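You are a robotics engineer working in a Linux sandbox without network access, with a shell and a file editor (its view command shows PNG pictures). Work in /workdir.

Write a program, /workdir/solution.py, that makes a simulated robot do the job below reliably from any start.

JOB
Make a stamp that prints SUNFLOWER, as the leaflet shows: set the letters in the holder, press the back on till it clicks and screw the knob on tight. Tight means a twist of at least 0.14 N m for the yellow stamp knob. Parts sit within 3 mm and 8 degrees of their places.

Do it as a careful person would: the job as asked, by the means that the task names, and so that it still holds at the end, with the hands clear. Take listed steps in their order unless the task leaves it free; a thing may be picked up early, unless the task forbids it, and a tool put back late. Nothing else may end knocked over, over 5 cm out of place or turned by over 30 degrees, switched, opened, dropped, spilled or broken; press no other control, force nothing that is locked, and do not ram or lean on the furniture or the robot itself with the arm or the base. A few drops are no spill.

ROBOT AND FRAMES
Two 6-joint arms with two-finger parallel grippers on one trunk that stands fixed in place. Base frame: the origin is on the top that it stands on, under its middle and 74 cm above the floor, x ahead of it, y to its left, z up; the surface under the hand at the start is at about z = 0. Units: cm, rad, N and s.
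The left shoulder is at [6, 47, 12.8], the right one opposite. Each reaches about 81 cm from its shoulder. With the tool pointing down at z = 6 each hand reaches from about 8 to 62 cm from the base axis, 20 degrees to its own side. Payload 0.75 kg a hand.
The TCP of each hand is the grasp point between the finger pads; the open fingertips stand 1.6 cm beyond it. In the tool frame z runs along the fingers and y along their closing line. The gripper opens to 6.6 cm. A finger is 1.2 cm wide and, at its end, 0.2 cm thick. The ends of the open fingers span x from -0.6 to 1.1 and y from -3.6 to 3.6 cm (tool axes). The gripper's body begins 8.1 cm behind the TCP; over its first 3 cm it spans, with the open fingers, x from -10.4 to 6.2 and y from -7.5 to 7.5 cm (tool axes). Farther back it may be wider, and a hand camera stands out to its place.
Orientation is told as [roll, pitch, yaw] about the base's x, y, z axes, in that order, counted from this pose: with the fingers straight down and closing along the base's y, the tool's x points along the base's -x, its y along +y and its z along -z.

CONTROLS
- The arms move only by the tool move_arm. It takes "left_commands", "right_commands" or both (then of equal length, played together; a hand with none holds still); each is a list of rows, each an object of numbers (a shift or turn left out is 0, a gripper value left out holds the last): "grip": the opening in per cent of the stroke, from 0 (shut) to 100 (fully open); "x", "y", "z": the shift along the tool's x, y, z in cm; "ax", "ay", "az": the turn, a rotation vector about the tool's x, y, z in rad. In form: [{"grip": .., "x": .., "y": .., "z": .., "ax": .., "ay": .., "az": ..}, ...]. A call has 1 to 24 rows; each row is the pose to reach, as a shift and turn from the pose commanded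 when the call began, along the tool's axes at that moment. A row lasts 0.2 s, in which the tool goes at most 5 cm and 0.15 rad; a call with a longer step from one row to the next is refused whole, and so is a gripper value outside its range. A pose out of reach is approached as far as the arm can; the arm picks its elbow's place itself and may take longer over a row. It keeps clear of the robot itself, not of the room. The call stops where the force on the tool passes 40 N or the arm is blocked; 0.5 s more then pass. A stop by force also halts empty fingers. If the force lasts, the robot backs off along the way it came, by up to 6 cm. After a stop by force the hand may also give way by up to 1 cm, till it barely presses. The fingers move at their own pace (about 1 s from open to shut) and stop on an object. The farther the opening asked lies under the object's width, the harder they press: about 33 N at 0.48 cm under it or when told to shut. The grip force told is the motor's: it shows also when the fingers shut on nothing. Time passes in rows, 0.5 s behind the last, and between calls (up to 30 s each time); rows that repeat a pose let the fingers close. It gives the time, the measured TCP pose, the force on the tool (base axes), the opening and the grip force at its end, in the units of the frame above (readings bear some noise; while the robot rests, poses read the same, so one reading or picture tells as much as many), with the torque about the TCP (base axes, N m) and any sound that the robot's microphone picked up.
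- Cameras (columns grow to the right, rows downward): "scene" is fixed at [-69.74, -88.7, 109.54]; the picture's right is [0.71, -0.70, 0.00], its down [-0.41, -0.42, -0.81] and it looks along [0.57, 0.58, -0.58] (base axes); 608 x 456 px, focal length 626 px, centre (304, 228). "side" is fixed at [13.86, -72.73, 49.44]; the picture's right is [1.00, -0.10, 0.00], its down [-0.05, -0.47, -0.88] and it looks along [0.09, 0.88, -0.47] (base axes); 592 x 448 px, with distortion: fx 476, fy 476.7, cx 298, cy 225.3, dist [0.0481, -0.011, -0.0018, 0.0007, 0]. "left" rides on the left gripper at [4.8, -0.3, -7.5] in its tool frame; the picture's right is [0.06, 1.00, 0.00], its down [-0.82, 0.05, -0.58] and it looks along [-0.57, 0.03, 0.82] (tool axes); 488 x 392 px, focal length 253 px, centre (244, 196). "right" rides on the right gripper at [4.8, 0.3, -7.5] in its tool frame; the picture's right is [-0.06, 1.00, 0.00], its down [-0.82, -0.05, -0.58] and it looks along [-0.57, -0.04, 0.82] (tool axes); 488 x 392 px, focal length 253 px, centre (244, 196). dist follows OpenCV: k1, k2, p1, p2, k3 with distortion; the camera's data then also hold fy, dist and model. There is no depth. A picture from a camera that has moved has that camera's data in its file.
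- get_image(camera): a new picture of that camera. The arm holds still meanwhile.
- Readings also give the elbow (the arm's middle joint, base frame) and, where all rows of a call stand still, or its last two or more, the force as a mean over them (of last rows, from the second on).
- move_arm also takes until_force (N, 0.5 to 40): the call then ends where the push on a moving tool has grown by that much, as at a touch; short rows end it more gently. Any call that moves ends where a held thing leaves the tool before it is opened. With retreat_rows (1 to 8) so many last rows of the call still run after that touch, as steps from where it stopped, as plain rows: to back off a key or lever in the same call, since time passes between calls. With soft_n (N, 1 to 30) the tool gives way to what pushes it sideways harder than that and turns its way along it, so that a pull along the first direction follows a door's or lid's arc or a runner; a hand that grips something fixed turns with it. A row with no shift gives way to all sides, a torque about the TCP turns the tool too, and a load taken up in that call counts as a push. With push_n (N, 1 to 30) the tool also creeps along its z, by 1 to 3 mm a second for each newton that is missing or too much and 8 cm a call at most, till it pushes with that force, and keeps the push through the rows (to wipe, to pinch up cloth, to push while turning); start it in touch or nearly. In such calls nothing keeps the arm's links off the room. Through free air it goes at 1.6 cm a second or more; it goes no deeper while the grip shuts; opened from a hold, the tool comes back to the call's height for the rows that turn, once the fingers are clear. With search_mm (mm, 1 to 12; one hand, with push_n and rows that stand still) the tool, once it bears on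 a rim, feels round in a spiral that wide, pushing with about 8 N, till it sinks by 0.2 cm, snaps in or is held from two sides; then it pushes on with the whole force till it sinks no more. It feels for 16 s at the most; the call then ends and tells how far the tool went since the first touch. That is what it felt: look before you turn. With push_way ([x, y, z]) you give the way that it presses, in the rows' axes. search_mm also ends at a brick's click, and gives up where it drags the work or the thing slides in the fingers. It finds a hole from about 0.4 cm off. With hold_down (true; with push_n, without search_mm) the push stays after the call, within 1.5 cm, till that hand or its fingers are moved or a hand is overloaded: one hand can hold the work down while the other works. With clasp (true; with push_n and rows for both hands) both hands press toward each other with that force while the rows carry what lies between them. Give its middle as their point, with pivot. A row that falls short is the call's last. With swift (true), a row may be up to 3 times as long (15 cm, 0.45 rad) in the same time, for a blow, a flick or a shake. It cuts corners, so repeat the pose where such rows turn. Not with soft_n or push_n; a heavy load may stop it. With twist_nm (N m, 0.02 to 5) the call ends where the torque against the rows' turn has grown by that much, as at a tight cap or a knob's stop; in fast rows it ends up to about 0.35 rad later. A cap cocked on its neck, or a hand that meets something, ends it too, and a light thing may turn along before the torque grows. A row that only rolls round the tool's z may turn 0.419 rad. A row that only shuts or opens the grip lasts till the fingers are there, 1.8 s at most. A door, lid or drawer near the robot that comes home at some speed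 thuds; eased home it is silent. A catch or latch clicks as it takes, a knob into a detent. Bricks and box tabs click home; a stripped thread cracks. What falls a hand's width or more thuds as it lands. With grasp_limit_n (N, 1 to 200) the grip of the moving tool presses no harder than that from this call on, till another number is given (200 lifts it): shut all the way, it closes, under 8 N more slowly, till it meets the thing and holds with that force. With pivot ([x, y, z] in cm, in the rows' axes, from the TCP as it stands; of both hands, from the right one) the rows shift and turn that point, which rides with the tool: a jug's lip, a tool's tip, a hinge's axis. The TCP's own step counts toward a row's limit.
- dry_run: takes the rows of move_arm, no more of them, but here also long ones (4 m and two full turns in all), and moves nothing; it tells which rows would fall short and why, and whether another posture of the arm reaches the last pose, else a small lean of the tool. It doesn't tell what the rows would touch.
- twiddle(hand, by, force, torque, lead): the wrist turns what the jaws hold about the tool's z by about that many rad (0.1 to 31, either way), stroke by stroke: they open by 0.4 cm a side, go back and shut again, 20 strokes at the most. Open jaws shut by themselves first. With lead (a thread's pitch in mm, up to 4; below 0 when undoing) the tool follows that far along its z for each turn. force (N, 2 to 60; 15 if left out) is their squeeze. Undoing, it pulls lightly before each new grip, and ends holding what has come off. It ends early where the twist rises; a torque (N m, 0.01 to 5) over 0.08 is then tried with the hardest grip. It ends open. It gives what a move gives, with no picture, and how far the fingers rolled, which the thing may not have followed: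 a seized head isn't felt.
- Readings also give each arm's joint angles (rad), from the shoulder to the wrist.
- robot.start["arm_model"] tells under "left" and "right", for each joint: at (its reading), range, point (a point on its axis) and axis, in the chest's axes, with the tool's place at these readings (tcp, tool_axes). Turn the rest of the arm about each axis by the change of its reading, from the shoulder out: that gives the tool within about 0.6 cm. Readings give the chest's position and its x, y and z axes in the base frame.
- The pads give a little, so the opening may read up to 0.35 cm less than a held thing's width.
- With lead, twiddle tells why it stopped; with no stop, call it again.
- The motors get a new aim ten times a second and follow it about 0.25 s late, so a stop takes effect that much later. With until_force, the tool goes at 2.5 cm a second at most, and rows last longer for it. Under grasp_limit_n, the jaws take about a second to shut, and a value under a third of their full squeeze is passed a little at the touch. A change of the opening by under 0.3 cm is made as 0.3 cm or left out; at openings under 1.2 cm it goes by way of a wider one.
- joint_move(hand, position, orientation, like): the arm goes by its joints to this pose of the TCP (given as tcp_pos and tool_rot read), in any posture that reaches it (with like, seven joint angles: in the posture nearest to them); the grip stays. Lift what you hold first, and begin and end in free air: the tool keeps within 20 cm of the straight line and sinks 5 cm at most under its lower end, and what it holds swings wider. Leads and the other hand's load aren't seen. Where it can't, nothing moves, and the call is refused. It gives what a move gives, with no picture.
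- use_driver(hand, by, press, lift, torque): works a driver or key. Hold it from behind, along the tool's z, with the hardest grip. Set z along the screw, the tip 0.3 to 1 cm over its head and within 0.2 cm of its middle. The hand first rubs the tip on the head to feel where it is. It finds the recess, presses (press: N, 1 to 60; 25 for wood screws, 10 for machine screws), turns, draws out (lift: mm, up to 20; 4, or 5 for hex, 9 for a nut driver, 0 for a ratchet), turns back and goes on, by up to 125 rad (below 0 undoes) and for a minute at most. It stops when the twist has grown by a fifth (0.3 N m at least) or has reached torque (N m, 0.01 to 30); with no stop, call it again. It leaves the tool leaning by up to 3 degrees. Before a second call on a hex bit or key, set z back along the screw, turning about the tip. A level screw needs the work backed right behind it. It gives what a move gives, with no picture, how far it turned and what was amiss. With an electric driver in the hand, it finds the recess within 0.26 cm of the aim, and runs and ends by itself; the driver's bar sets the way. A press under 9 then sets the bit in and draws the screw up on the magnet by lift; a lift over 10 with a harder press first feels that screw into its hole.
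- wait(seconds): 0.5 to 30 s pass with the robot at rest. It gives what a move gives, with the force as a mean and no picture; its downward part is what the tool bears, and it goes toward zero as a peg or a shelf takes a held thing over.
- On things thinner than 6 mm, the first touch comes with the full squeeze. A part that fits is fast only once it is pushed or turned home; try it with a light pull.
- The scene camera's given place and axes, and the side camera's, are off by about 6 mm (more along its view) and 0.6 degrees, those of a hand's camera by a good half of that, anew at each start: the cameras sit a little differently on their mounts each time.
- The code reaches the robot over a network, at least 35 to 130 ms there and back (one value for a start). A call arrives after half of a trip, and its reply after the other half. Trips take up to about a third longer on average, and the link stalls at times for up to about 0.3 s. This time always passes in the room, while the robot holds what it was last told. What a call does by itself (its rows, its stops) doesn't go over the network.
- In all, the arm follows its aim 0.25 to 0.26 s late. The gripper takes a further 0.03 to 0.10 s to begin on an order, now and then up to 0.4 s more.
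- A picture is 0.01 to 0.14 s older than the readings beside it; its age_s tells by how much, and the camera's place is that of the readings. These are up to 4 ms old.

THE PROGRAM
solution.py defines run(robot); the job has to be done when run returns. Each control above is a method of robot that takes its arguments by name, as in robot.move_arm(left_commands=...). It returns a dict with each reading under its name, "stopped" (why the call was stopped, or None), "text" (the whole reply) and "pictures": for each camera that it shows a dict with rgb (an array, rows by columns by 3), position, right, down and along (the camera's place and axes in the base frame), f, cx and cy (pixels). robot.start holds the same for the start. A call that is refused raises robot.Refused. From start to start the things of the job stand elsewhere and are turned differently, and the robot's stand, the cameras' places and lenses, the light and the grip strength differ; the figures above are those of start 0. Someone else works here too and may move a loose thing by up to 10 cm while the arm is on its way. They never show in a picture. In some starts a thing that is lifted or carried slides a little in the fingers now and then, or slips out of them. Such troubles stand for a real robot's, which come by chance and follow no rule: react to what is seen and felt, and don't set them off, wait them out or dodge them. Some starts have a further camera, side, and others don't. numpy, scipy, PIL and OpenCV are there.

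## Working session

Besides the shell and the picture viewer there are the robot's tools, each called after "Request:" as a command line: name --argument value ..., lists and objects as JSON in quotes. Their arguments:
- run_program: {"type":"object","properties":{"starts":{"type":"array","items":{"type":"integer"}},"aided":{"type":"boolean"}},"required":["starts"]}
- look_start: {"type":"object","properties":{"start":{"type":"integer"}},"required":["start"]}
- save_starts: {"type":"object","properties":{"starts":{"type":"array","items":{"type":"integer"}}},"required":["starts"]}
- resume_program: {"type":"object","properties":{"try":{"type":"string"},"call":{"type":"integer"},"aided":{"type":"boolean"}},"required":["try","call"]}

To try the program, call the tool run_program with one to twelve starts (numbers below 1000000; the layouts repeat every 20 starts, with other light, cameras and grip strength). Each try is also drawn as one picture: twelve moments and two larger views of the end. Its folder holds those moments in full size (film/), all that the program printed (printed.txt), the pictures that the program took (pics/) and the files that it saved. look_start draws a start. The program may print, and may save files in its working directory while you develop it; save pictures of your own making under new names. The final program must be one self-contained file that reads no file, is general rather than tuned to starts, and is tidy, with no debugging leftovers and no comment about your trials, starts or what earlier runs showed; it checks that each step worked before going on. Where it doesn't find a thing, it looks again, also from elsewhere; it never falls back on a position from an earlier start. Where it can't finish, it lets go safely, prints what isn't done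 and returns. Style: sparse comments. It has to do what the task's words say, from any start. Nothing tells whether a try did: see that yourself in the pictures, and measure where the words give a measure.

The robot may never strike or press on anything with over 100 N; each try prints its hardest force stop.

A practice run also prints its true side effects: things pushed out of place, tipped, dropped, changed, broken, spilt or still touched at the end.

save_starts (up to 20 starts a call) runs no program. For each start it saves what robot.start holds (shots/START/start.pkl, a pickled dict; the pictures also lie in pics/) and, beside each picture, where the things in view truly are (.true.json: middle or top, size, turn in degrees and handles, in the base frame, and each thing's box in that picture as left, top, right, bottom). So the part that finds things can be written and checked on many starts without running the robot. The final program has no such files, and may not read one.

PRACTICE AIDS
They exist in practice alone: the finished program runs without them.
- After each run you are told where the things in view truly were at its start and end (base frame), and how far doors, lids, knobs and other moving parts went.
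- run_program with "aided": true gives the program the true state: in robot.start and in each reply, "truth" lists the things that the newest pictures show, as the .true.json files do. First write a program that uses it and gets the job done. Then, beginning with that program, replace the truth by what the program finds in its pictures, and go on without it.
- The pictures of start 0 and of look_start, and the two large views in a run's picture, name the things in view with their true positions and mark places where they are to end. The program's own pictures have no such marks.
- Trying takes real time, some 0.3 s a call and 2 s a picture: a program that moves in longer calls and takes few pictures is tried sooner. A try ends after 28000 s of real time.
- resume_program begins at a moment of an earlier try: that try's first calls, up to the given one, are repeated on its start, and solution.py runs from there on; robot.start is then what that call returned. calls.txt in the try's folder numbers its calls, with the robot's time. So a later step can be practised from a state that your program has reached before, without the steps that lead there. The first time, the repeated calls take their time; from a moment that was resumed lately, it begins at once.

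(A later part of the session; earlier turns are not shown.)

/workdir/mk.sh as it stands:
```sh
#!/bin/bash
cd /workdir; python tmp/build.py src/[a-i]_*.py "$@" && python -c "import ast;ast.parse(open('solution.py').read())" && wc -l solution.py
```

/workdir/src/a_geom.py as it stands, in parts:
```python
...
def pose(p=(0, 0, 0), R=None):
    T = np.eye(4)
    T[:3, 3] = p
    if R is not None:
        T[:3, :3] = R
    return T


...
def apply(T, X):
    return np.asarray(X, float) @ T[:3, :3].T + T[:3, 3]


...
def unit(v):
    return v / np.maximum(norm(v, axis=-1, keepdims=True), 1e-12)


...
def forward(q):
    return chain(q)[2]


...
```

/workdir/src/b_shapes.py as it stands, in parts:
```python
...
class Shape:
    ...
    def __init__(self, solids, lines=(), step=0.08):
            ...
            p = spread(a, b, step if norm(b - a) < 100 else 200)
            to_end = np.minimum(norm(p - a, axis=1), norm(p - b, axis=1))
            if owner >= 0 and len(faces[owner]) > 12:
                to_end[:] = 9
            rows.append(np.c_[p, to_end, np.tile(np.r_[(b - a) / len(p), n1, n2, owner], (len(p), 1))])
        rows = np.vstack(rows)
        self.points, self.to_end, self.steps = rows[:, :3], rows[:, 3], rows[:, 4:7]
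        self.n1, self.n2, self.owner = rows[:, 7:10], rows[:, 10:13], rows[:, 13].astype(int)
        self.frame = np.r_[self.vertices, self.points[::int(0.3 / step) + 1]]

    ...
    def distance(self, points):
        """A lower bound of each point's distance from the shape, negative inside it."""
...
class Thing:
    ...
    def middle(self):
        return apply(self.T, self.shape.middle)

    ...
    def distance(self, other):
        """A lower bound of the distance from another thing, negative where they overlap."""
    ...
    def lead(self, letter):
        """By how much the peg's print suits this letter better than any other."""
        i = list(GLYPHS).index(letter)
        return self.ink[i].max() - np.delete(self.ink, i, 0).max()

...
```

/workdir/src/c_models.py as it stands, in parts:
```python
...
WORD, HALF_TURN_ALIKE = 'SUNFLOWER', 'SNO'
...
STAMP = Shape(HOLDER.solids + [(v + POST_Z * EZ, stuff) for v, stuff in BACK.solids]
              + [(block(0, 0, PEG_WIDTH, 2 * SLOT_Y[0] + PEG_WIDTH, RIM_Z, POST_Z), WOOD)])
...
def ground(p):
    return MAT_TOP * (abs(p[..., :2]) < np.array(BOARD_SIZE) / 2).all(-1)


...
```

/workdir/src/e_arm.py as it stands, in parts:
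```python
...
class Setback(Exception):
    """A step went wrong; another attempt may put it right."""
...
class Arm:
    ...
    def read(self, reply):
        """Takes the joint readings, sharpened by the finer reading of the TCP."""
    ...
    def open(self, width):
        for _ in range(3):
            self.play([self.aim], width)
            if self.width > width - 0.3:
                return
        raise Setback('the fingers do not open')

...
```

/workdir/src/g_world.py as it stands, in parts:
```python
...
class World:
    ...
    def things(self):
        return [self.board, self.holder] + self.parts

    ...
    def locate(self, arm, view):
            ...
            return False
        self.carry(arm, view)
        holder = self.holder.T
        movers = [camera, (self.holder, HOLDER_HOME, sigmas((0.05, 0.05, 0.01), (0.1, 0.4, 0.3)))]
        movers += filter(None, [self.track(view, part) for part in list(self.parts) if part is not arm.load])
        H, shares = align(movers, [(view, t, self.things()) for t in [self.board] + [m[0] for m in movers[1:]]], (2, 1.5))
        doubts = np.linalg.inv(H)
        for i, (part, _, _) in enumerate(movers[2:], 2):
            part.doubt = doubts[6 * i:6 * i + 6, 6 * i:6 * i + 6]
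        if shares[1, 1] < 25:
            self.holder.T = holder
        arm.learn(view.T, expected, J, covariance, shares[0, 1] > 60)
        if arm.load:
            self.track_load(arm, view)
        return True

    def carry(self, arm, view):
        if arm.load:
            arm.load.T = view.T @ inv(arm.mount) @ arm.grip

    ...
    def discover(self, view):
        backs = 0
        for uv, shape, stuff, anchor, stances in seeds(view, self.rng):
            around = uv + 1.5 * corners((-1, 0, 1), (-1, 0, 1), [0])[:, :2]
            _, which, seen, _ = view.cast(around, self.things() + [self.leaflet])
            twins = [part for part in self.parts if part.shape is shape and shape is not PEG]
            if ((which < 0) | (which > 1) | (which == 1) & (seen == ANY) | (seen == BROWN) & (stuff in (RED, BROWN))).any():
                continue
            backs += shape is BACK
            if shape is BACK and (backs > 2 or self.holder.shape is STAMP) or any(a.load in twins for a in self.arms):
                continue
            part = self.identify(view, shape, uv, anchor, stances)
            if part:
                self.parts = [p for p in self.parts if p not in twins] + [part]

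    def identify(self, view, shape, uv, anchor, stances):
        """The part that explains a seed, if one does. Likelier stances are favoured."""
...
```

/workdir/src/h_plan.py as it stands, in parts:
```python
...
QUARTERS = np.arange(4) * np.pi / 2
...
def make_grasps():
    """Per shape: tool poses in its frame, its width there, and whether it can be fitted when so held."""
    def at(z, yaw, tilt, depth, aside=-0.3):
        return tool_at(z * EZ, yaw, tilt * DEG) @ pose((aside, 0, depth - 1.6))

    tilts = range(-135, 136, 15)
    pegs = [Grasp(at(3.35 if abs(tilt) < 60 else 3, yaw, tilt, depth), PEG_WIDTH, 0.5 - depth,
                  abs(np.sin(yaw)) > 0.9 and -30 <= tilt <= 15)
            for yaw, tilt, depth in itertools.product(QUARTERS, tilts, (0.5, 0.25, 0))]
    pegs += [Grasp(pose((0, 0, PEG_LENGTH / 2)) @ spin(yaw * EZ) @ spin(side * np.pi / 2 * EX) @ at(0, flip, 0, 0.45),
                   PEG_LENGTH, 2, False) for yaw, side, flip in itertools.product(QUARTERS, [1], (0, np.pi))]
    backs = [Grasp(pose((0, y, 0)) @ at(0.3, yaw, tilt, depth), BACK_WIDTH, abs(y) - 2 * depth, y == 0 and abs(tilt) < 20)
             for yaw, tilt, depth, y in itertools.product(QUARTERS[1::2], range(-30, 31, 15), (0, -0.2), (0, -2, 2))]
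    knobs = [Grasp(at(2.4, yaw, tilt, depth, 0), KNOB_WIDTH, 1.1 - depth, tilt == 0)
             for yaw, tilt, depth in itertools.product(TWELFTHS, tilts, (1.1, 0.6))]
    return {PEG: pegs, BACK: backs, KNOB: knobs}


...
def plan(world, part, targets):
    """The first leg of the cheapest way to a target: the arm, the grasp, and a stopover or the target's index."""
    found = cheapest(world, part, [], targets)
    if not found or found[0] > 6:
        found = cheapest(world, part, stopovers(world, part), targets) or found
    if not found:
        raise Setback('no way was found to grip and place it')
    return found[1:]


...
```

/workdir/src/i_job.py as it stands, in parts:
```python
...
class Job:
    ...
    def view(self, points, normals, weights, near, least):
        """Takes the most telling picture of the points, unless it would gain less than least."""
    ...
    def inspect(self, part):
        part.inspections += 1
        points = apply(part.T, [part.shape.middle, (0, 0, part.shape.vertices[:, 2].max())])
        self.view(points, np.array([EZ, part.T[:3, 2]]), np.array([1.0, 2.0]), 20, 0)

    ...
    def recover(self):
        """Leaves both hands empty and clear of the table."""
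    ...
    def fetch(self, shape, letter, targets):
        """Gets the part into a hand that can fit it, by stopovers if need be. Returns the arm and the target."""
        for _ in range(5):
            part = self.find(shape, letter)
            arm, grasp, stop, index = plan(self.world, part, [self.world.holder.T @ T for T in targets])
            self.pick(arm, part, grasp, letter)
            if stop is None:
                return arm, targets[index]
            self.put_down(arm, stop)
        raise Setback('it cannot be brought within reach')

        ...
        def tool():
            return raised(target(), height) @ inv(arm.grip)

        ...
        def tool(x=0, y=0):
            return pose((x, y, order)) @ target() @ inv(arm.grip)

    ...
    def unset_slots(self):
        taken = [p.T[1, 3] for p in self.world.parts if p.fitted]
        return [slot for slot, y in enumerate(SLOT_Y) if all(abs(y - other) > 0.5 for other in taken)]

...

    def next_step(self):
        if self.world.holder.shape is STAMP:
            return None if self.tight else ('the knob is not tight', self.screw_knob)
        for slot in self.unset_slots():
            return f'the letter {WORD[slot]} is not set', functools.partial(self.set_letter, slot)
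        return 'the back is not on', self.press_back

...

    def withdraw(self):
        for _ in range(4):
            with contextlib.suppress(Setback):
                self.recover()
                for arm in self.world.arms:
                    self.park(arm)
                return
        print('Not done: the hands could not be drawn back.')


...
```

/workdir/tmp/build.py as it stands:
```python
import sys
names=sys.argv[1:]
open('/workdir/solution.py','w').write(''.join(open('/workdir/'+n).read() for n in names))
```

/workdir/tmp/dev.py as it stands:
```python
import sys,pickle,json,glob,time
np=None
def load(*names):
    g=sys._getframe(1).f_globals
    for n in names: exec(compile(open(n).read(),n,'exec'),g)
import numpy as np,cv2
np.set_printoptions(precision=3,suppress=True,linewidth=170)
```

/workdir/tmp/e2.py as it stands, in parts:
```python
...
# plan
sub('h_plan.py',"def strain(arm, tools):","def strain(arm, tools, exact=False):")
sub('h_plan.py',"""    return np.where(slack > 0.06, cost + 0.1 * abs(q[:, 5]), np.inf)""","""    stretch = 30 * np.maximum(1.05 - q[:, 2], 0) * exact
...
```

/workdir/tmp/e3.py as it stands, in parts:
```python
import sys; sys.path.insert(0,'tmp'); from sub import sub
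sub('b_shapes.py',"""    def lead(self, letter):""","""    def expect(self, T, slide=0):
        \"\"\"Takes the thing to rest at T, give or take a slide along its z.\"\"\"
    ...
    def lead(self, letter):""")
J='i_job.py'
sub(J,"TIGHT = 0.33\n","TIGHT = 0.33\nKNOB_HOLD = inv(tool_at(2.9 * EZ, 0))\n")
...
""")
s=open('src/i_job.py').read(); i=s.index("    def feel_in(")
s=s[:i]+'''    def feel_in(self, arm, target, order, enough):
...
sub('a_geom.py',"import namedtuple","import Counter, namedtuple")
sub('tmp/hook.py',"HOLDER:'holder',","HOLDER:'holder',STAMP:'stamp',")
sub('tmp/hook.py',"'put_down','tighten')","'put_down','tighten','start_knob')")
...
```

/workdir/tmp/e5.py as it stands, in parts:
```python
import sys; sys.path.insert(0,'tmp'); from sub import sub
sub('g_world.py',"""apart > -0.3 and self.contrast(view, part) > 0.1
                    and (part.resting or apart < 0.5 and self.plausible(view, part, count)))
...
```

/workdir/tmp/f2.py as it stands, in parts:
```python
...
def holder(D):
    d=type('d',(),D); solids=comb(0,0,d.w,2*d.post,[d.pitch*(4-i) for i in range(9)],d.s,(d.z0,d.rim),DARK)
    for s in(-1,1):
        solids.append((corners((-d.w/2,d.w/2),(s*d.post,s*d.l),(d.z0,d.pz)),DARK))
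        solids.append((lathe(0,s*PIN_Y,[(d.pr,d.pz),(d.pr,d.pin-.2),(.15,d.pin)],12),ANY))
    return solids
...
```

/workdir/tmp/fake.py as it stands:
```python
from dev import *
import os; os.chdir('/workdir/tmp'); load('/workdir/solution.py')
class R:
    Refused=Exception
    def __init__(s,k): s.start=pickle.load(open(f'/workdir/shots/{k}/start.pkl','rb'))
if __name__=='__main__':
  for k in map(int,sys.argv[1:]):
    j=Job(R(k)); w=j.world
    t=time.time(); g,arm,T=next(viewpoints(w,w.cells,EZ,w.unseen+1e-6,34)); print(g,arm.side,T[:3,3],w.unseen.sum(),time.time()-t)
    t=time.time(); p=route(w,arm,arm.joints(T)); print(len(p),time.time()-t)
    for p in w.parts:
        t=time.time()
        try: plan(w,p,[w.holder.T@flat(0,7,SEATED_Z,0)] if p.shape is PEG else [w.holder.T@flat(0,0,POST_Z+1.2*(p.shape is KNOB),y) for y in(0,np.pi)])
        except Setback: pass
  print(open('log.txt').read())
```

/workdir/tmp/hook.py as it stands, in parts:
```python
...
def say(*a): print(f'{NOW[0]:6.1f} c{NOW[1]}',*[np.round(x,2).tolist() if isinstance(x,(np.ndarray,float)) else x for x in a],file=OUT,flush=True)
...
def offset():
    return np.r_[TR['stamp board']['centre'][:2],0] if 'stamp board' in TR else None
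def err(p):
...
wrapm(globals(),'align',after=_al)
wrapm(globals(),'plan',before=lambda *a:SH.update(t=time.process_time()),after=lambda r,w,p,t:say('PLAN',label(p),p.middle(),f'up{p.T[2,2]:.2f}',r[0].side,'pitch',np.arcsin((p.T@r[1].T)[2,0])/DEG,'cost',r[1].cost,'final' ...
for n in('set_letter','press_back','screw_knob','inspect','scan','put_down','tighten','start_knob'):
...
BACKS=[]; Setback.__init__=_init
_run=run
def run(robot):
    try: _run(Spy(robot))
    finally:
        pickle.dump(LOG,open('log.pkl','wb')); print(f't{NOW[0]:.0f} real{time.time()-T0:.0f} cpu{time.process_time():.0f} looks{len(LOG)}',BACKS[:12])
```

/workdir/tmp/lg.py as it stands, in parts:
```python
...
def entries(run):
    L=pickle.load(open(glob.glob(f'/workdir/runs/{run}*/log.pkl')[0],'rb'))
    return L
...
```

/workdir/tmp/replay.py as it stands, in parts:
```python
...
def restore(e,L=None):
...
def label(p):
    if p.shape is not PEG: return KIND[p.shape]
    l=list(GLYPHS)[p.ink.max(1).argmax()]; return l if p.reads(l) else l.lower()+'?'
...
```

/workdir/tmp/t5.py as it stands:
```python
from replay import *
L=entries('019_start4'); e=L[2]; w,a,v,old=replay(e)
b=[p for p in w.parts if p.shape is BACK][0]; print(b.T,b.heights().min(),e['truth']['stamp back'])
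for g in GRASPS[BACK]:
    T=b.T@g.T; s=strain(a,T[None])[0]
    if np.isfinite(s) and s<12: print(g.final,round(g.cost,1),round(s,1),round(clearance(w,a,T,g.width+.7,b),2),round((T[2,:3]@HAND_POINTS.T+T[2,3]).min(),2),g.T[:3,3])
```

View /workdir/tmp/a.png

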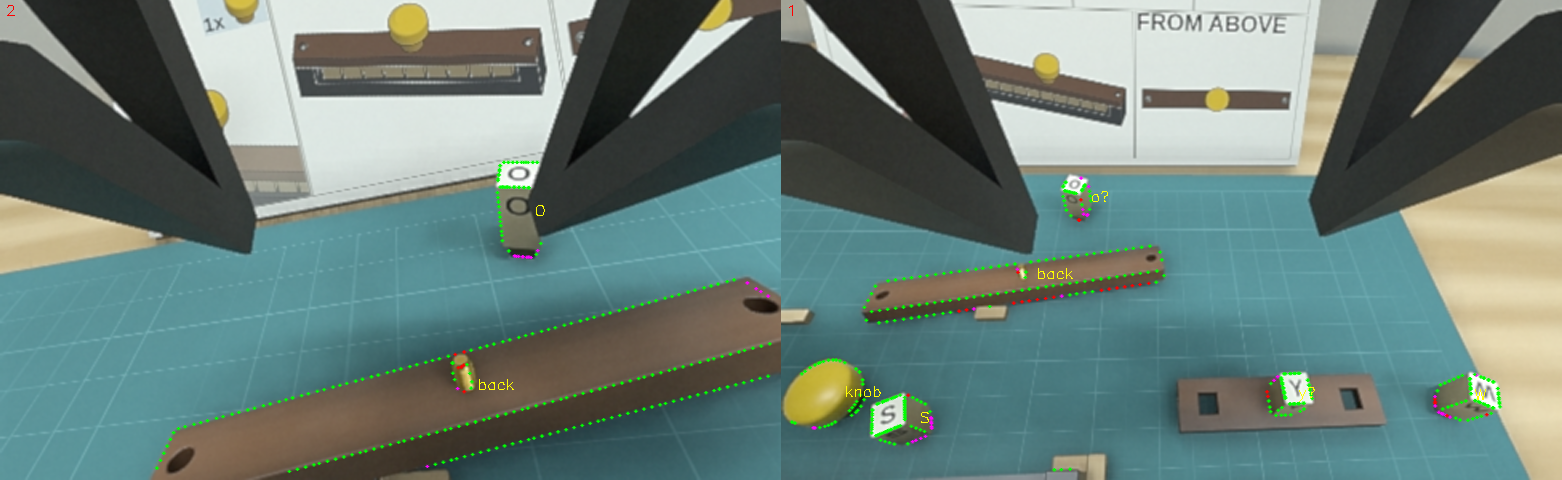

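```bash
cd /workdir; cat > tmp/e6.py <<'EOF'
import sys; sys.path.insert(0,'tmp'); from sub import sub
sub('b_shapes.py',"np.r_[self.vertices, self.points[","np.r_[self.vertices, self.centres, self.points[")
sub('g_world.py',"""            part.doubt = doubts[6 * i:6 * i + 6, 6 * i:6 * i + 6]
""","""            part.doubt = doubts[6 * i:6 * i + 6, 6 * i:6 * i + 6]
            self.land(view, part)
""")
sub('g_world.py',"""    def carry(""","""    def land(self, view, part):
        \"\"\"Slides a part in a free pose along the line of sight, out of the ground or down onto what bears it.\"\"\"
        if not part.resting:
            points, ray = apply(part.T, part.shape.vertices), unit(part.middle() - view.T[:3, 3])
            afloat = max(min(part.distance(t) for t in self.things() if t is not part), 0)
            drop = min((points[:, 2] - ground(points)).min(), afloat)
            part.T = pose(ray * np.clip(drop / max(-ray[2], 0.5), -0.5, 0.5)) @ part.T

    def carry(""")
sub('g_world.py',"""            if part:
                self.parts = [p for p in self.parts if p not in twins] + [part]
""","""            if part:
                self.parts = [p for p in self.parts if p not in twins] + [part]
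                self.land(view, part)
""")
sub('h_plan.py',"""BACK_WIDTH, abs(y) - 2 * depth, y == 0 and abs(tilt) < 20)
             for yaw, tilt, depth, y in itertools.product(QUARTERS[1::2], range(-30, 31, 15), (0, -0.2), (0, -2, 2))]""","""BACK_WIDTH, abs(y) + 20 * depth ** 2,
                   y == 0 and abs(tilt) < 20)
             for yaw, tilt, depth, y in itertools.product(QUARTERS[1::2], range(-30, 31, 15), (0, -0.15, -0.35), (0, -2, 2))]""")
sub('h_plan.py',"""    if not found:
        raise Setback('no way was found to grip and place it')
    return found[1:]
""","""    return found and found[1:]
""")
sub('i_job.py',"""            arm, grasp, stop, index = plan(self.world, part, [self.world.holder.T @ T for T in targets])
""","""            leg = plan(self.world, part, [self.world.holder.T @ T for T in targets])
            if not leg:
                self.inspect(part)
                raise Setback('no way was found to grip and place it')
            arm, grasp, stop, index = leg
""")
s=open('src/i_job.py').read(); i=s.index("    def next_step("); j=s.index("    def withdraw(")
s=s[:i]+'''    def open_steps(self):
        """What can be done next, by what is lacking till it is."""
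        if self.world.holder.shape is STAMP:
            return {} if self.tight else {'the knob is not tight': self.screw_knob}
        letters = {f'the letter {WORD[slot]} is not set': functools.partial(self.set_letter, slot)
                   for slot in self.unset_slots()}
        return letters or {'the back is not on': self.press_back}

    def make(self):
        failures = Counter()
        while steps := self.open_steps():
            lack = min(steps, key=lambda step: failures[step] // 3)
            if failures[lack] >= 12:
                print('Not done:', ', '.join(steps) + '; the steps after that were left out.')
                return
            try:
                self.recover()
                steps[lack]()
            except Setback as why:
                print(f'Setback while {lack}: {why}')
                failures[lack] += 1

'''+s[j:]
open('src/i_job.py','w').write(s)
sub('tmp/hook.py',"after=lambda r,w,p,t:say('PLAN'","after=lambda r,w,p,t:r and say('PLAN'")
sub('tmp/hook.py',"_run=run\n","_run=run\nimport builtins\ndef print(*a,**k):\n    if not str(a[0]).startswith('Setback'): builtins.print(*a,**k)\n")
EOF
python tmp/e6.py; python tmp/t5.py | head -30; cat > tmp/t6.py <<'EOF'
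from dev import *
for k in range(20):
    t=json.load(open(glob.glob(f'/workdir/shots/{k}/pics/*scene.true.json')[0])); t=t['things'] if isinstance(t,dict) else t
    B=[x for x in t if x['name']=='stamp board'][0]['centre']
    print(k,B[:2],[(x['name'].replace('letter ','').replace(' peg',''),np.round(np.array(x['centre'])-[B[0],B[1],0],1).tolist(),x.get('tilt')) for x in t if x.get('tilt') or 'knob' in x['name'] and x['centre'][2]<1])
EOF
python tmp/t6.py
```

```text
[[ 0.946 -0.144  0.29   4.904]
 [ 0.139  0.99   0.036 -4.402]
 [-0.292  0.006  0.956  1.324]
 [ 0.     0.     0.     1.   ]] 0.8900000000000001 {'name': 'stamp back', 'centre': [41.7, -1.4, 2.3], 'size': [20.0, 2.6, 2.1], 'yaw': -82.0, 'tilt': 19, 'foot_top_z': [0.9, 3.7]}
False 0 1.2 -0.61 0.88 [-0.    -0.54   1.836]
False 2 1.2 -0.5 0.86 [-0.    -2.54   1.836]
False 2 1.2 -0.05 0.89 [-0.     1.46   1.836]
False 0.4 1.2 -0.55 1.0 [-0.    -0.615  1.966]
False 2.5 1.2 -0.44 0.99 [-0.    -2.615  1.966]
False 2.5 1.2 -0.05 1.01 [-0.     1.385  1.966]
False 2.4 1.2 -0.46 1.17 [-0.    -0.715  2.139]
False 4.4 1.2 -0.36 1.15 [-0.    -2.715  2.139]
False 4.4 1.2 -0.05 1.18 [-0.     1.285  2.139]
False 2 3.9 -0.42 1.0 [-0.    -2.704  1.768]
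False 2.5 4.0 -0.36 1.14 [-0.    -2.743  1.913]
False 4.4 4.2 -0.28 1.32 [-0.    -2.794  2.106]
False 0 2.6 -0.63 0.9 [-0.    -1.06   1.536]
False 2 2.6 -0.46 0.89 [-0.    -3.06   1.536]
False 2 2.6 -0.71 0.91 [-0.     0.94   1.536]
False 0.4 2.6 -0.56 1.02 [-0.    -1.135  1.666]
False 2.5 2.6 -0.46 1.01 [-0.    -3.135  1.666]
False 2.5 2.6 -0.71 1.03 [-0.     0.865  1.666]
False 2.4 2.6 -0.47 1.19 [-0.    -1.235  1.839]
False 4.4 2.6 -0.39 1.18 [-0.    -3.235  1.839]
False 4.4 2.6 -0.71 1.2 [-0.     0.765  1.839]
0 [36.5, 3.0] []
1 [36.5, 3.0] [('stamp back', [3.3, 11.8, 2.7], 4)]
2 [36.5, 3.0] []
3 [31.5, -2.0] [('u', [-18.6, -8.9, 0.8], 90)]
4 [36.5, 3.0] [('stamp back', [5.2, -4.4, 2.3], 19)]
5 [31.5, 3.0] [('e', [-20.3, 6.6, 0.8], 90), ('n', [-18.0, -19.4, 0.8], 90)]
6 [36.5, -7.0] []
7 [36.5, 3.0] []
8 [36.5, 13.0] [('l', [-21.0, 5.1, 0.8], 90)]
9 [31.5, -2.0] []
10 [36.5, 8.0] []
11 [36.5, 3.0] []
12 [36.5, 3.0] []
13 [31.5, -2.0] [('stamp back', [3.5, 16.2, 2.5], 3)]
14 [36.5, 3.0] [('n', [-19.4, 6.6, 0.8], 90), ('u', [-21.8, 1.1, 0.8], 90)]
15 [31.5, -2.0] [('stamp back', [2.9, -4.1, 2.7], 4)]
16 [36.5, 3.0] []
17 [36.5, 13.0] [('l', [-9.0, -12.8, 2.4], 58)]
18 [36.5, 3.0] []
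19 [36.5, 13.0] []
```

```bash
cd /workdir; ./mk.sh tmp/hook.py; python tmp/fake.py 3 | tail -8 | cut -c1-200
```

```text
1935 solution.py
   0.0 c0 PLAN A [-2.99, 21.49, 3.24] up1.00 left pitch 0.04 cost 0.0 final 0.0s
   0.0 c0 PLAN o? [3.01, 14.68, 3.04] up1.00 left pitch 0.02 cost 0.0 final 0.0s
   0.0 c0 PLAN s? [6.23, -13.51, 3.04] up1.00 right pitch -15.0 cost 0.0 final 0.0s
   0.0 c0 PLAN knob [0.54, -9.28, 2.64] up1.00 right pitch -0.01 cost 0.0 final 0.0s
   0.0 c0 PLAN back [5.4, 7.0, 1.96] up1.00 left pitch -0.09 cost 0 final 0.0s
   0.0 c0 PLAN a? [-2.94, -21.48, 3.24] up1.00 right pitch -15.01 cost 0.0 final 0.0s
   0.0 c0 PLAN w? [0.02, -22.61, 3.04] up1.00 right pitch -14.99 cost 0.0 final 0.0s
```

Request:
run_program --starts '[3,17]' --aided true

```text
start 3: the program ran to its end; ended at 1857 s after 1006 calls; force stops 1, the hardest at 40 N; side effects: none; picture: runs/020_start3/film.png
truly, at the start (base frame, cm): letter o peg middle [34.5, 12.7, 3.1], turned -47.0 degrees; letter f peg middle [32.8, 30.0, 3.1], turned 125.0 degrees; letter s peg middle [37.7, -15.5, 3.1], turned 18.0 degrees; letter w peg middle [31.5, -24.6, 3.1], turned -37.0 degrees; letter e peg middle [16.0, 10.6, 3.1], turned -160.0 degrees; letter r peg middle [16.8, 2.4, 3.1], turned -24.0 degrees; letter n peg middle [17.1, -2.1, 3.1], turned 38.0 degrees; letter l peg middle [25.6, -31.7, 3.1], turned 98.0 degrees; letter u peg middle [12.9, -10.9, 0.8], turned 88.0 degrees; stamp back middle [36.9, 5.0, 2.0], turned -16.0 degrees; yellow stamp knob middle [32.0, -11.3, 2.7], turned -180.0 degrees; letter a peg middle [28.5, 19.5, 3.3], turned -90.0 degrees; letter holder middle [24.0, -2.0, 4.1], turned -90.0 degrees; stamp board middle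 [31.5, -2.0, 1.4], turned -90.0 degrees; letter y peg middle [28.5, -23.5, 3.3], turned -90.0 degrees; letter d peg middle [21.5, 24.0, 3.3], turned -90.0 degrees
truly, at the end (base frame, cm): letter o peg middle [24.0, -3.7, 3.4], turned -90.0 degrees; letter f peg middle [24.0, -0.3, 3.4], turned -90.0 degrees; letter s peg middle [24.0, 5.0, 3.4], turned 90.0 degrees; letter w peg middle [24.0, -5.5, 3.4], turned -90.0 degrees; letter e peg middle [24.0, -7.3, 3.4], turned -89.0 degrees; letter r peg middle [24.0, -9.0, 3.4], turned -90.0 degrees; letter n peg middle [24.0, 1.5, 3.4], turned 90.0 degrees; letter l peg middle [24.0, -2.0, 3.4], turned -90.0 degrees; letter u peg middle [12.9, -10.9, 0.8], turned 88.0 degrees; stamp back middle [36.9, 5.0, 2.0], turned -16.0 degrees; yellow stamp knob middle [31.2, -9.4, 2.3], turned -166.0 degrees; letter y peg middle [28.5, -23.5, 3.3], turned -90.0 degrees; letter d peg middle [21.5, 24.0, 3.3], turned -90.0 degrees; letter a peg middle [28.5, 19.5, 3.3], turned -90.0 degrees
Not done: the letter U is not set; the steps after that were left out.
Not done: the hands could not be drawn back.
t1857 real2496 cpu254 looks305 ['171:it was not found', '311:stopped in row 7 (right hand', '473:it was not found', '707:it does not go in', '800:it does not go in', '970:it has shifted in the finger', '1067:stopped in row 20 (right han', '1196:it was not found', '1319:it was not found', '1496:it was not found', '1676:it was not found', '1821:it was not found']

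start 17: the program ran to its end; ended at 601 s after 372 calls; force stops 0; side effects: none; picture: runs/020_start17/film.png
truly, at the start (base frame, cm): letter o peg middle [44.0, 30.2, 3.1], turned 60.0 degrees; letter f peg middle [36.4, 35.9, 3.1], turned -16.0 degrees; letter s peg middle [48.7, 17.1, 3.1], turned -81.0 degrees; letter w peg middle [36.6, -17.9, 3.1], turned -147.0 degrees; letter e peg middle [25.2, 15.7, 3.1], turned -164.0 degrees; letter r peg middle [22.6, 36.5, 3.1], turned -19.0 degrees; letter n peg middle [17.5, 10.6, 2.2], turned -83.0 degrees; letter l peg middle [27.5, 0.2, 2.4], turned -90.0 degrees; letter u peg middle [18.6, 6.7, 2.2], turned 49.0 degrees; stamp back middle [39.5, 17.0, 2.8], turned -90.0 degrees; yellow stamp knob middle [34.4, 7.8, 2.7], turned -76.0 degrees; letter a peg middle [33.5, 34.5, 3.3], turned -90.0 degrees; letter y peg middle [33.5, -8.5, 3.3], turned -90.0 degrees; letter d peg middle [26.5, 39.0, 3.3], turned -90.0 degrees; letter holder middle [29.0, 13.0, 4.1], turned -90.0 degrees; stamp board middle [36.5, 13.0, 1.4], turned -90.0 degrees
truly, at the end (base frame, cm): letter o peg middle [29.0, 11.3, 3.4], turned -90.0 degrees; letter f peg middle [29.0, 14.8, 3.4], turned -90.0 degrees; letter s peg middle [29.0, 20.1, 3.4], turned -90.0 degrees; letter w peg middle [29.0, 9.5, 3.4], turned -90.0 degrees; letter e peg middle [29.0, 7.8, 3.4], turned -90.0 degrees; letter r peg middle [29.0, 6.0, 3.4], turned -90.0 degrees; letter n peg middle [29.0, 16.6, 3.4], turned -90.0 degrees; letter l peg middle [29.0, 13.1, 3.4], turned -90.0 degrees; letter u peg middle [29.0, 18.3, 3.4], turned -90.0 degrees; stamp back middle [29.0, 13.1, 6.6], turned -90.0 degrees; yellow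 stamp knob middle [29.0, 13.1, 8.5], turned 60.0 degrees; letter d peg middle [26.5, 39.0, 3.3], turned -90.0 degrees; letter a peg middle [33.5, 34.5, 3.3], turned -90.0 degrees
t601 real878 cpu50 looks98 []
```

```bash
cd /workdir; cut -c1-210 runs/020_start3/log.txt | grep -v ">> scan" | awk '$1<345' | cut -c1-200
```

```text
   0.0 c0 look 0 l 1.9s 0.76/586 h0 mv [8.9, -9.9, -0.2] +A:0.00/a1 +o?:0.00/o1 +s?:0.00/s1 +knob:0.00/1
   0.0 c0 look 1 r 1.0s 0.74/473 h0 mv [-4.8, -0.6, 1.0] s?:0.88/s1 knob:0.82/1 +a?:0.00/y1 +w?:0.00/w1
   0.0 c0 >> set_letter 0
   0.0 c0 >> inspect s?
  11.1 c5 look 2 r 0.2s 0.90/358 h0 mv [0.2, -0.0, -0.4] S:1.00/s1
  11.1 c5 PLAN S [6.21, -13.48, 3.04] up1.00 right pitch -15.1 cost 0.0 final 0.0s
  13.1 c7 look 3 r 0.3s 0.90/388 h0 mv [-0.1, 0.1, 0.5] S:0.96/s1 knob:1.00/1
  15.4 c9 look 4 r 0.2s 0.88/299 h0 mv [-0.2, -0.3, 0.1] S:0.98/s1 knob:1.00/1
  19.5 c13 look 5 r 0.4s 0.87/404 h0 mv [0.3, 0.1, -0.1] S*:0.81/s0 knob:1.00/1
  19.5 c13    picked 1.39 [-0.6, -0.1, -0.9, 1.8, 8.2, -2.5]
  24.2 c15 look 6 r 0.5s 0.70/313 h60 mv [0.6, 0.0, -0.0] o?:0.80/o1 S*:0.82/s1 +R:0.00/r1 +E:0.00/e1 +back~:0.00/0
  26.9 c17 look 7 r 0.4s 0.83/299 h76 mv [-0.2, -0.1, -0.1] o?:0.73/o1 S*:0.91/s0 R:0.92/r1 E:0.84/e1 back~:0.95/0
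  28.2 c18    lower [0.1, 0.5, 47.5, 3.5, 2.5, 4.4] [-0.6, -1.9, 0.6]
  29.9 c20 look 8 r 0.5s 0.81/275 h87 mv [0.0, -0.1, 0.1] S*:0.89/s1 R:0.86/r1 E:0.59/e1 back~:0.98/1
  29.9 c20    lower [-0.2, 0.7, 25.4, 1.8, 3.1, 4.6] [0.2, 1.1, 1.9]
  33.0 c22    before [-0.2, 0.3, 16.3, 0.9, 0.3, 1.4] [-1.1, -1.9, 0.3]
  35.1 c23    felt [0.0, 0.8, 8.5, -0.4, 2.7, 3.6] [0.6, 0.7, 1.2]
  39.4 c27 look 9 r 0.5s 0.82/311 h98 mv [-0.0, 0.3, 0.2] A:0.97/a1 o?:0.43/o1 S:1.00/s1 R:0.95/r1 E:0.74/e5 back~:0.95/0 +l?:0.00/d5
  39.4 c27 >> set_letter 1
  39.4 c27 >> inspect l?
  48.5 c30 look 10 l 0.8s 0.93/624 h0 mv [2.4, -0.6, -0.1] A:0.94/a1 o?:0.89/o1 o?:0.70/d6 +F:0.00/f1
  48.5 c30 >> inspect o?
  51.3 c32 look 11 l 0.5s 0.93/607 h0 mv [0.0, 0.1, 0.0] A:0.97/a1 o?:0.86/o1 D:0.90/d2 F:0.88/f1
  59.0 c35 look 12 r 0.7s 0.90/747 h96 mv [0.7, 0.1, -0.8] Y:0.98/y1 W:0.91/w1 back~:1.00/0 +L:0.00/l1
  62.6 c37 look 13 r 0.7s 0.89/741 h178 mv [-0.0, 0.4, 0.3] o?:0.89/o1 S:0.95/s1 knob:1.00/1 Y:0.96/y1 W:0.85/w1 R:0.90/r1 back~:0.97/0 +N:0.00/n1 +u?:0.00/u1
  62.6 c37 >> inspect u?
  77.3 c41 look 14 l 0.9s 1.00/30 h0 mv [0.3, -0.2, -0.3] u?:0.99/u1
  77.3 c41 >> inspect u?
  80.0 c43 look 15 l 0.6s 1.00/33 h0 mv [-0.3, 0.5, -0.7] u?:0.95/u1
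  80.0 c43 >> inspect u?
  82.4 c45 look 16 l 1.0s 1.00/15 h0 mv [-0.0, 0.1, 0.1] u?:1.00/u1
  91.9 c48 look 17 r 0.4s 0.91/536 h0 mv [0.2, -0.6, -0.6] Y:0.98/y1 W:1.00/w1 L:1.00/l1 u?:1.00/u1
  99.8 c51 look 18 l 0.6s 0.87/698 h14 mv [-0.0, -0.2, 1.0] A:0.96/a1 O:0.90/o1 R:0.92/r1 E:0.85/e1 back~:0.94/0 N:0.91/n1
 103.9 c53 look 19 l 0.5s 0.91/613 h83 mv [-1.4, -0.0, 0.1] O:0.92/o1 S:0.97/s1 back~:0.98/1
 109.8 c55 look 20 l 0.2s 0.94/163 h0 mv [1.2, 0.3, -0.2] back~:0.98/0
 114.9 c57 look 21 l 1.6s 0.95/219 h0 mv [-0.3, -0.6, -0.8] u?:1.00/u1
 125.1 c60 look 22 r 0.3s 1.00/150 h0 mv [-1.4, 0.6, 0.7] 
 127.9 c62 look 23 r 0.3s 0.95/526 h0 mv [1.7, -0.5, -0.7] Y:0.94/y1 W:0.82/w1 L:0.90/l1 u?:1.00/u1
 131.8 c64 look 24 r 0.5s 0.82/481 h220 mv [-0.7, 0.3, 0.7] A:0.91/a1 O:0.89/o1 S:0.96/s1 R:0.89/r1 back~:0.99/0 D:0.75/d2 F:0.84/f1 N:0.97/n1
 135.2 c66 look 25 r 0.5s 0.83/755 h40 mv [0.1, -0.1, -0.3] O:0.89/o1 knob:1.00/1 Y:0.97/y1 back~:0.99/0 L:0.96/l1 u?:0.97/u1
 144.9 c69 look 26 l 0.3s 0.91/655 h0 mv [-0.1, 0.6, 0.8] D:0.95/d2 F:0.86/f1
 147.8 c71 look 27 l 0.7s 0.91/564 h87 mv [0.4, -0.0, -0.2] S:1.00/s1 R:0.97/r1 E:0.87/e1 back~:0.92/0 N:1.00/n1 u?:0.98/u1
 151.7 c73 look 28 l 0.4s 0.88/590 h0 mv [-0.5, -0.2, 0.7] A:0.98/a1 E:0.90/e1 D:0.94/d2 F:0.91/f1
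 151.7 c73 >> inspect u?
 165.0 c77 look 29 r 0.9s 0.96/64 h0 mv [-0.2, 0.4, -0.9] u?:1.00/u1
 165.0 c77 >> inspect u?
 168.4 c79 look 30 r 0.4s 0.96/24 h0 mv [-0.1, 0.1, 0.6] u?:0.81/u1
 168.4 c79 >> inspect u?
 170.9 c81 look 31 r 0.8s 0.85/151 h121 mv [0.5, -0.3, 0.1] S:0.95/s1 R:0.97/r1 E:1.00/e1 back~:1.00/0 N:0.87/n1 u?:0.91/u1
 170.9 c81 SETBACK it was not found ['make', 'g', 'set_letter', 'find']
 170.9 c81 >> set_letter 1
 178.8 c84 look 32 l 0.5s 0.88/534 h4 mv [-0.2, 0.8, -0.9] A:1.00/a1 E:0.88/e1 back~:0.96/0 D:0.96/d2 F:0.91/f1
 184.4 c87 look 33 r 0.2s 0.93/571 h0 mv [0.0, -0.2, -0.2] Y:0.96/y1 L:0.94/l1
 187.7 c89 look 34 r 0.6s 0.90/719 h99 mv [-0.4, 0.5, 0.7] knob:1.00/1 back~:0.97/0
 191.3 c91 look 35 r 0.5s 0.92/707 h26 mv [-0.3, -0.2, 0.4] A:0.83/a1 O:0.90/o1 S:0.94/s1 back~:0.99/0
 200.6 c94 look 36 l 0.8s 0.92/444 h0 mv [1.4, -1.5, 0.9] A:0.98/a1 back~:0.95/0 D:1.00/d2 F:0.70/f1
 212.2 c98 look 37 r 0.2s 0.92/308 h0 mv [0.7, 1.1, -0.9] W:0.82/w1 L:0.80/l1
 219.1 c101 look 38 r 0.3s 0.97/245 h0 mv [1.0, -1.0, -0.4] 
 227.8 c104 look 39 l 0.7s 0.88/413 h104 mv [0.0, 0.8, -0.8] A:0.96/a1 O:0.74/o1 S:1.00/s1 R:0.93/r1 E:0.89/e1 back~:0.95/0 N:0.80/n1
 233.6 c106 look 40 l 0.3s 0.93/593 h0 mv [-0.1, -1.4, 2.1] A:0.95/a1 D:0.94/d2 F:1.00/f1
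 241.3 c109 look 41 r 0.3s 0.91/625 h0 mv [-0.8, 0.3, 0.2] Y:0.93/y1 W:0.95/w1 L:0.92/l1
 248.6 c112 look 42 l 0.1s 0.99/168 h0 mv [-1.9, 2.6, -2.2] 
 253.4 c114 look 43 l 0.1s 0.67/46 h0 mv [0.0, -2.1, -0.2] 
 262.7 c117 look 44 r 0.7s 0.72/419 h0 mv [1.1, -0.7, -0.9] knob:0.95/1 Y:0.95/y1 W:0.91/w1 L:0.89/l1
 272.4 c120 look 45 l 1.8s 0.84/481 h133 mv [1.5, 1.3, 0.2] S:1.00/s1 Y:0.93/y1 W:0.81/w1 E:0.80/e1 back~:0.94/0 L:0.89/l1 N:0.91/n1 u?:1.00/u1
 277.8 c122 look 46 l 1.3s 0.88/503 h70 mv [0.7, -0.0, -0.1] knob:1.00/1 Y:0.95/y1 L:0.84/l1 u?:0.97/u1
 288.6 c125 look 47 r 0.5s 0.80/473 h92 mv [-0.9, 0.5, 1.2] A:0.88/a1 S:1.00/s1 knob:0.99/1 R:0.86/r1 E:0.82/e1 back~:1.00/0 F:1.00/f1 N:0.82/n1 u?:1.00/u1
 290.7 c127 look 48 r 0.5s 0.83/732 h67 mv [0.3, -0.4, -0.4] A:0.90/a1 O:0.97/o1 S:1.00/s1 knob:0.95/1 Y:1.00/y1 R:0.95/r1 E:0.93/e1 back~:0.93/0 D:0.88/d2 F:1.00/f1 N:0.81/n1
 293.4 c129 look 49 r 0.7s 0.91/350 h13 mv [-0.1, 0.7, 0.4] R:0.70/r1 N:0.82/n1 u?:1.00/u1
 296.4 c131 look 50 r 0.8s 0.96/344 h14 mv [-0.0, -0.3, 0.0] R:0.79/r1 E:1.00/e1 N:0.95/n1 u?:0.98/u1
 300.7 c132    !! right hand out of reach, approached as far as the arm can: row 14 (row 14: the arm would meet the robot's body; short by 0.6 cm and 0.035 rad)
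 300.7 c133 look 51 r 1.0s 0.00/0 h0 mv [0.0, 0.0, 0.0] 
 304.8 c135 look 52 r 0.5s 0.87/508 h61 mv [-0.1, -0.3, -0.3] S:1.00/s1 Y:0.97/y1 W:0.86/w1 R:0.91/r1 E:0.75/e1 N:0.80/n1 u?:1.00/u1
 307.8 c137 look 53 r 1.0s 0.80/499 h134 mv [-0.1, -0.3, 0.0] O:0.83/o1 S:1.00/s1 knob:0.43/7 R:0.80/r1 E:0.75/e1 back~:1.00/0 F:0.87/f1 N:0.88/n1 +l?~:0.00/r34
 307.8 c137 >> inspect l?
 310.8 c138    !! stops so far: 1, the hardest at 40 N | stopped in row 7 (right hand): the force on the tool passed its limit at 40 N (the readings are from after the stop); the commanded pose is now
 310.8 c138 SETBACK stopped in row 7 (right hand): the force on the tool passed its limit at 40 N (the readings are from after the stop); the commanded pose is now the measured one ['swing', 'swing', 
 312.9 c139    !! stops so far: 1, the hardest at 40 N
 312.9 c139 >> set_letter 1
 312.9 c139 >> inspect l?
 313.7 c140    !! stops so far: 1, the hardest at 40 N
 316.1 c141    !! stops so far: 1, the hardest at 40 N
 316.1 c142 look 54 r 0.6s 0.85/371 h112 mv [-0.2, 0.6, -0.1] O:0.87/o1 S:1.00/s1 R:1.00/r1 E:0.84/e1 back~:0.98/0 D:0.83/d6 N:0.92/n1 LOST l?:0.18/r34
 318.7 c143    !! stops so far: 1, the hardest at 40 N
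 318.7 c144 look 55 r 0.9s 0.88/323 h139 mv [0.1, 0.2, 0.1] O:0.73/o1 S:0.96/s1 R:0.91/r1 E:0.91/e1 back~:0.96/0 N:0.86/n1 u?:0.86/u1
 321.7 c145    !! stops so far: 1, the hardest at 40 N
 321.7 c146 look 56 r 0.7s 0.85/488 h205 mv [-0.2, -0.1, -0.1] S:0.98/s1 R:0.85/r1 E:0.91/e1 N:0.89/n1 u?:0.93/u1 +knob~:0.00/1 LOST knob:0.18/21
 324.9 c147    !! stops so far: 1, the hardest at 40 N
 324.9 c148 look 57 r 0.9s 0.87/792 h122 mv [-0.1, -0.4, 0.0] A:0.75/a1 O:0.87/o1 S:1.00/s1 Y:0.92/y1 R:0.88/r1 E:0.88/e1 back~:0.97/0 D:0.94/d6 F:0.75/f1 N:0.89/n1 knob~:0.68/1
 329.4 c149    !! stops so far: 1, the hardest at 40 N
 329.4 c150 look 58 r 0.6s 0.92/889 h41 mv [0.4, -0.0, 0.1] O:0.75/o1 Y:0.97/y1 W:0.94/w1 back~:0.96/0 L:0.80/l1 u?:1.00/u1 knob~:0.57/1
 334.1 c151    !! stops so far: 1, the hardest at 40 N
 334.1 c152 look 59 r 0.7s 0.86/717 h108 mv [-0.2, 1.0, -0.3] A:0.97/a1 S:0.94/s1 R:0.94/r1 E:0.89/e1 back~:0.99/0 D:0.94/d3 knob~:1.00/1
 338.6 c153    !! stops so far: 1, the hardest at 40 N
 338.6 c154 look 60 r 0.5s 0.81/274 h459 mv [-0.2, -0.7, 0.6] S:0.95/s1 R:0.89/r1 E:0.70/e1 N:0.87/n1
 342.4 c155    !! stops so far: 1, the hardest at 40 N
 342.4 c156 look 61 r 0.4s 0.88/542 h104 mv [0.1, 0.4, -0.6] A:0.96/a1 O:0.89/o1 S:0.99/s1 back~:0.95/0 D:0.93/d4
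```

```bash
cd /workdir; sed -n '126,142p' runs/020_start3/texts.txt | cut -c1-420; python tmp/lg.py 020_start3 1.1 3 14 15 16 29 30 31 51 52 53; python - <<'EOF'
import sys; sys.path.insert(0,'/workdir/tmp')
from replay import *
L=entries('020_start3')
for i in (14,15,16,17,30,31,32,60,200):
    w,a=restore(L[i]); p=[p for p in w.parts if label(p)=='u?']
    for p in p[:1]: print(i,p.T[:3].round(2).tolist(),p.ink[1].round(1),p.lead('U').round(1),p.ink.max(1).round(0))
for i in range(49,56):
    w,a=restore(L[i]); print(i,a.q,a.tool()[:3,3],a.tool()[:3,2],a.tool()[:3,0],a.aim[:3,3],(a.shoulder@forward(a.q))[:3,3])
EOF
```

```text
126 move_arm right {'right_commands': 5} [26.58, -18.86, 12.24] [-2.0, -2.3, -0.9] [0.07, -0.05, -0.03] 6.61 time: 290.7
127 get_image  {'camera': 'right'} taken
128 move_arm right {'right_commands': 7} [12.66, -21.68, 11.72] [1.8, 2.8, -0.9] [0.05, -0.08, -0.02] 6.61 time: 293.4
129 get_image  {'camera': 'right'} taken
130 move_arm right {'right_commands': 8} [12.38, -18.04, 11.32] [0.5, 1.4, -0.3] [-0.08, 0.04, 0.01] 6.61 time: 296.4
131 get_image  {'camera': 'right'} taken
132 move_arm right {'right_commands': 19} [5.65, -35.8, 12.62] [1.9, 2.6, 0.6] [0.04, -0.12, -0.02] 6.61 time: 300.7 | right hand out of reach, approached as far as the arm can: row 14 (row 14: the arm would meet the robot's body; short by 0.6 cm and 0.035 rad)
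133 get_image  {'camera': 'right'} taken
134 move_arm right {'right_commands': 12} [21.93, -24.31, 11.5] [-0.8, -1.7, 0.3] [-0.07, 0.11, 0.04] 6.61 time: 304.8
135 get_image  {'camera': 'right'} taken
136 move_arm right {'right_commands': 9} [29.84, -13.47, 5.25] [-1.2, -1.6, 1.0] [-0.08, 0.08, 0.04] 6.61 time: 307.8
137 get_image  {'camera': 'right'} taken
138 move_arm right {'right_commands': 10} [36.5, -14.42, 3.22] [2.5, 5.6, 4.8] [0.04, -0.26, 0.09] 6.61 time: 310.8 | stops so far: 1, the hardest at 40 N | stopped in row 7 (right hand): the force on the tool passed its limit at 40 N (the readings are from after the stop); the commanded pose is now the measured one
139 move_arm right {'right_commands': 8} [36.48, -14.89, 10.89] [0.6, 0.0, -2.3] [0.15, -0.09, -0.01] 6.61 time: 312.9 | stops so far: 1, the hardest at 40 N
140 joint_move right {'hand': 'right'} [36.46, -14.88, 10.99] [-1.0, 0.0, -1.4] [0.05, -0.09, 0.03] 6.61 time: 313.7 | stops so far: 1, the hardest at 40 N
141 move_arm right {'right_commands': 9} [23.4, 1.77, 11.53] [-0.9, -0.6, 0.1] [-0.11, 0.0, 0.04] 6.61 time: 316.1 | stops so far: 1, the hardest at 40 N
142 get_image  {'camera': 'right'} taken
14 [[0.0, 0.04, -1.0, -16.48], [0.0, 1.0, 0.04, -8.97], [1.0, -0.0, 0.0, 0.75]] [16.9  0.  16.9  0. ] 9.2 [ 2. 17.  4.  0.  1.  5.  0.  1.  3.  0.  8.  0.]
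15 [[0.0, 0.04, -1.0, -16.51], [-0.0, 1.0, 0.04, -8.99], [1.0, 0.0, 0.0, 0.75]] [39.2  0.  39.2  0. ] 22.7 [ 5. 39.  9.  0.  2. 11.  0.  4.  7.  0. 17.  0.]
16 [[0.0, 0.04, -1.0, -16.52], [-0.0, 1.0, 0.04, -9.01], [1.0, 0.0, 0.0, 0.74]] [59.6  0.  59.5  0. ] 35.2 [ 7. 60. 14.  0.  3. 17.  0.  5. 11.  0. 24.  0.]
17 [[0.0, 0.03, -1.0, -16.51], [-0.0, 1.0, 0.03, -9.04], [1.0, 0.0, 0.0, 0.74]] [ 79.6 -12.9  79.5 -12.9] 48.4 [  8.  80.  19.  -4.   5.  22.  -9.   5.  12. -11.  31.  -6.]
30 [[0.0, 0.03, -1.0, -16.55], [-0.0, 1.0, 0.03, -8.91], [1.0, 0.0, 0.0, 0.74]] [154.5 -41.7 154.1 -41.7] 93.3 [ 18. 155.  38.  -3.  16.  42. -16.  14.  22. -20.  61. -12.]
31 [[0.0, 0.04, -1.0, -16.51], [-0.0, 1.0, 0.04, -8.89], [1.0, 0.0, 0.0, 0.74]] [176.  -47.2 175.5 -47.2] 106.1 [ 20. 176.  45.  -3.  18.  46. -19.  15.  24. -22.  70. -13.]
32 [[0.0, 0.03, -1.0, -16.5], [-0.0, 1.0, 0.03, -8.98], [1.0, 0.0, 0.0, 0.74]] [197.1 -47.2 196.7 -47.2] 119.3 [ 23. 197.  52.  -3.  19.  50. -21.  17.  28. -24.  78. -14.]
60 [[0.0, 0.04, -1.0, -16.56], [-0.0, 1.0, 0.04, -8.93], [1.0, 0.0, 0.0, 0.74]] [260.2 -60.6 259.9 -60.6] 154.4 [ 34. 260.  68.  -2.  30.  73. -21.  27.  40. -31. 106. -17.]
200 [[-0.0, -0.03, -1.0, -16.57], [-0.01, -1.0, 0.03, -8.95], [-1.0, 0.01, 0.0, 0.73]] [ 754.6 -341.2  754.4 -341.2] 442.0 [  86.  755.  133.    5.  117.  264.  -54.   76.  100. -119.  313.  -77.]
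49 [ 1.06  -0.073  2.103  0.339  1.405 -0.471] [-18.236 -20.178  11.341] [-0.375 -0.125 -0.918] [-0.019 -0.99   0.142] [ 12.504 -21.716  12.5  ] [ 12.676 -21.683  11.725]
50 [ 1.241 -0.105  2.096  0.18   1.192 -0.716] [-18.502 -16.287  11.032] [-0.12  -0.018 -0.993] [ 0.405 -0.914 -0.033] [ 12.455 -17.608  12.439] [ 12.386 -18.045  11.325]
51 [ 0.588 -0.78   2.66   0.496  1.595 -1.904] [-25.551 -34.633  12.019] [-0.496  0.164 -0.853] [ 0.674 -0.547 -0.497] [  1.043 -36.713  11.051] [  5.649 -35.805  12.612]
52 [ 0.746 -0.166  2.177  0.319  1.199 -1.244] [ -9.31  -22.78   11.072] [-0.217  0.122 -0.969] [ 0.365 -0.91  -0.196] [ 16.085 -22.858  14.092] [ 21.944 -24.318  11.508]
53 [ 0.788  0.278  1.855  0.417  0.984 -1.258] [ -1.731 -11.687   4.769] [-0.184  0.226 -0.957] [ 0.329 -0.903 -0.277] [22.018 -9.611 11.651] [ 29.835 -13.463   5.25 ]
54 [ 1.131  0.36   1.522  0.321  0.925 -0.93 ] [-8.058  3.765 11.019] [-0.058  0.379 -0.924] [ 0.423 -0.829 -0.367] [23.23   2.116 12.172] [23.395  1.764 11.527]
55 [ 1.297  0.122  1.546 -0.014  1.391 -0.998] [-13.554  -5.498  18.902] [ 0.087  0.045 -0.995] [ 0.725 -0.688  0.032] [17.084 -7.993 20.509] [17.369 -7.534 19.014]
```

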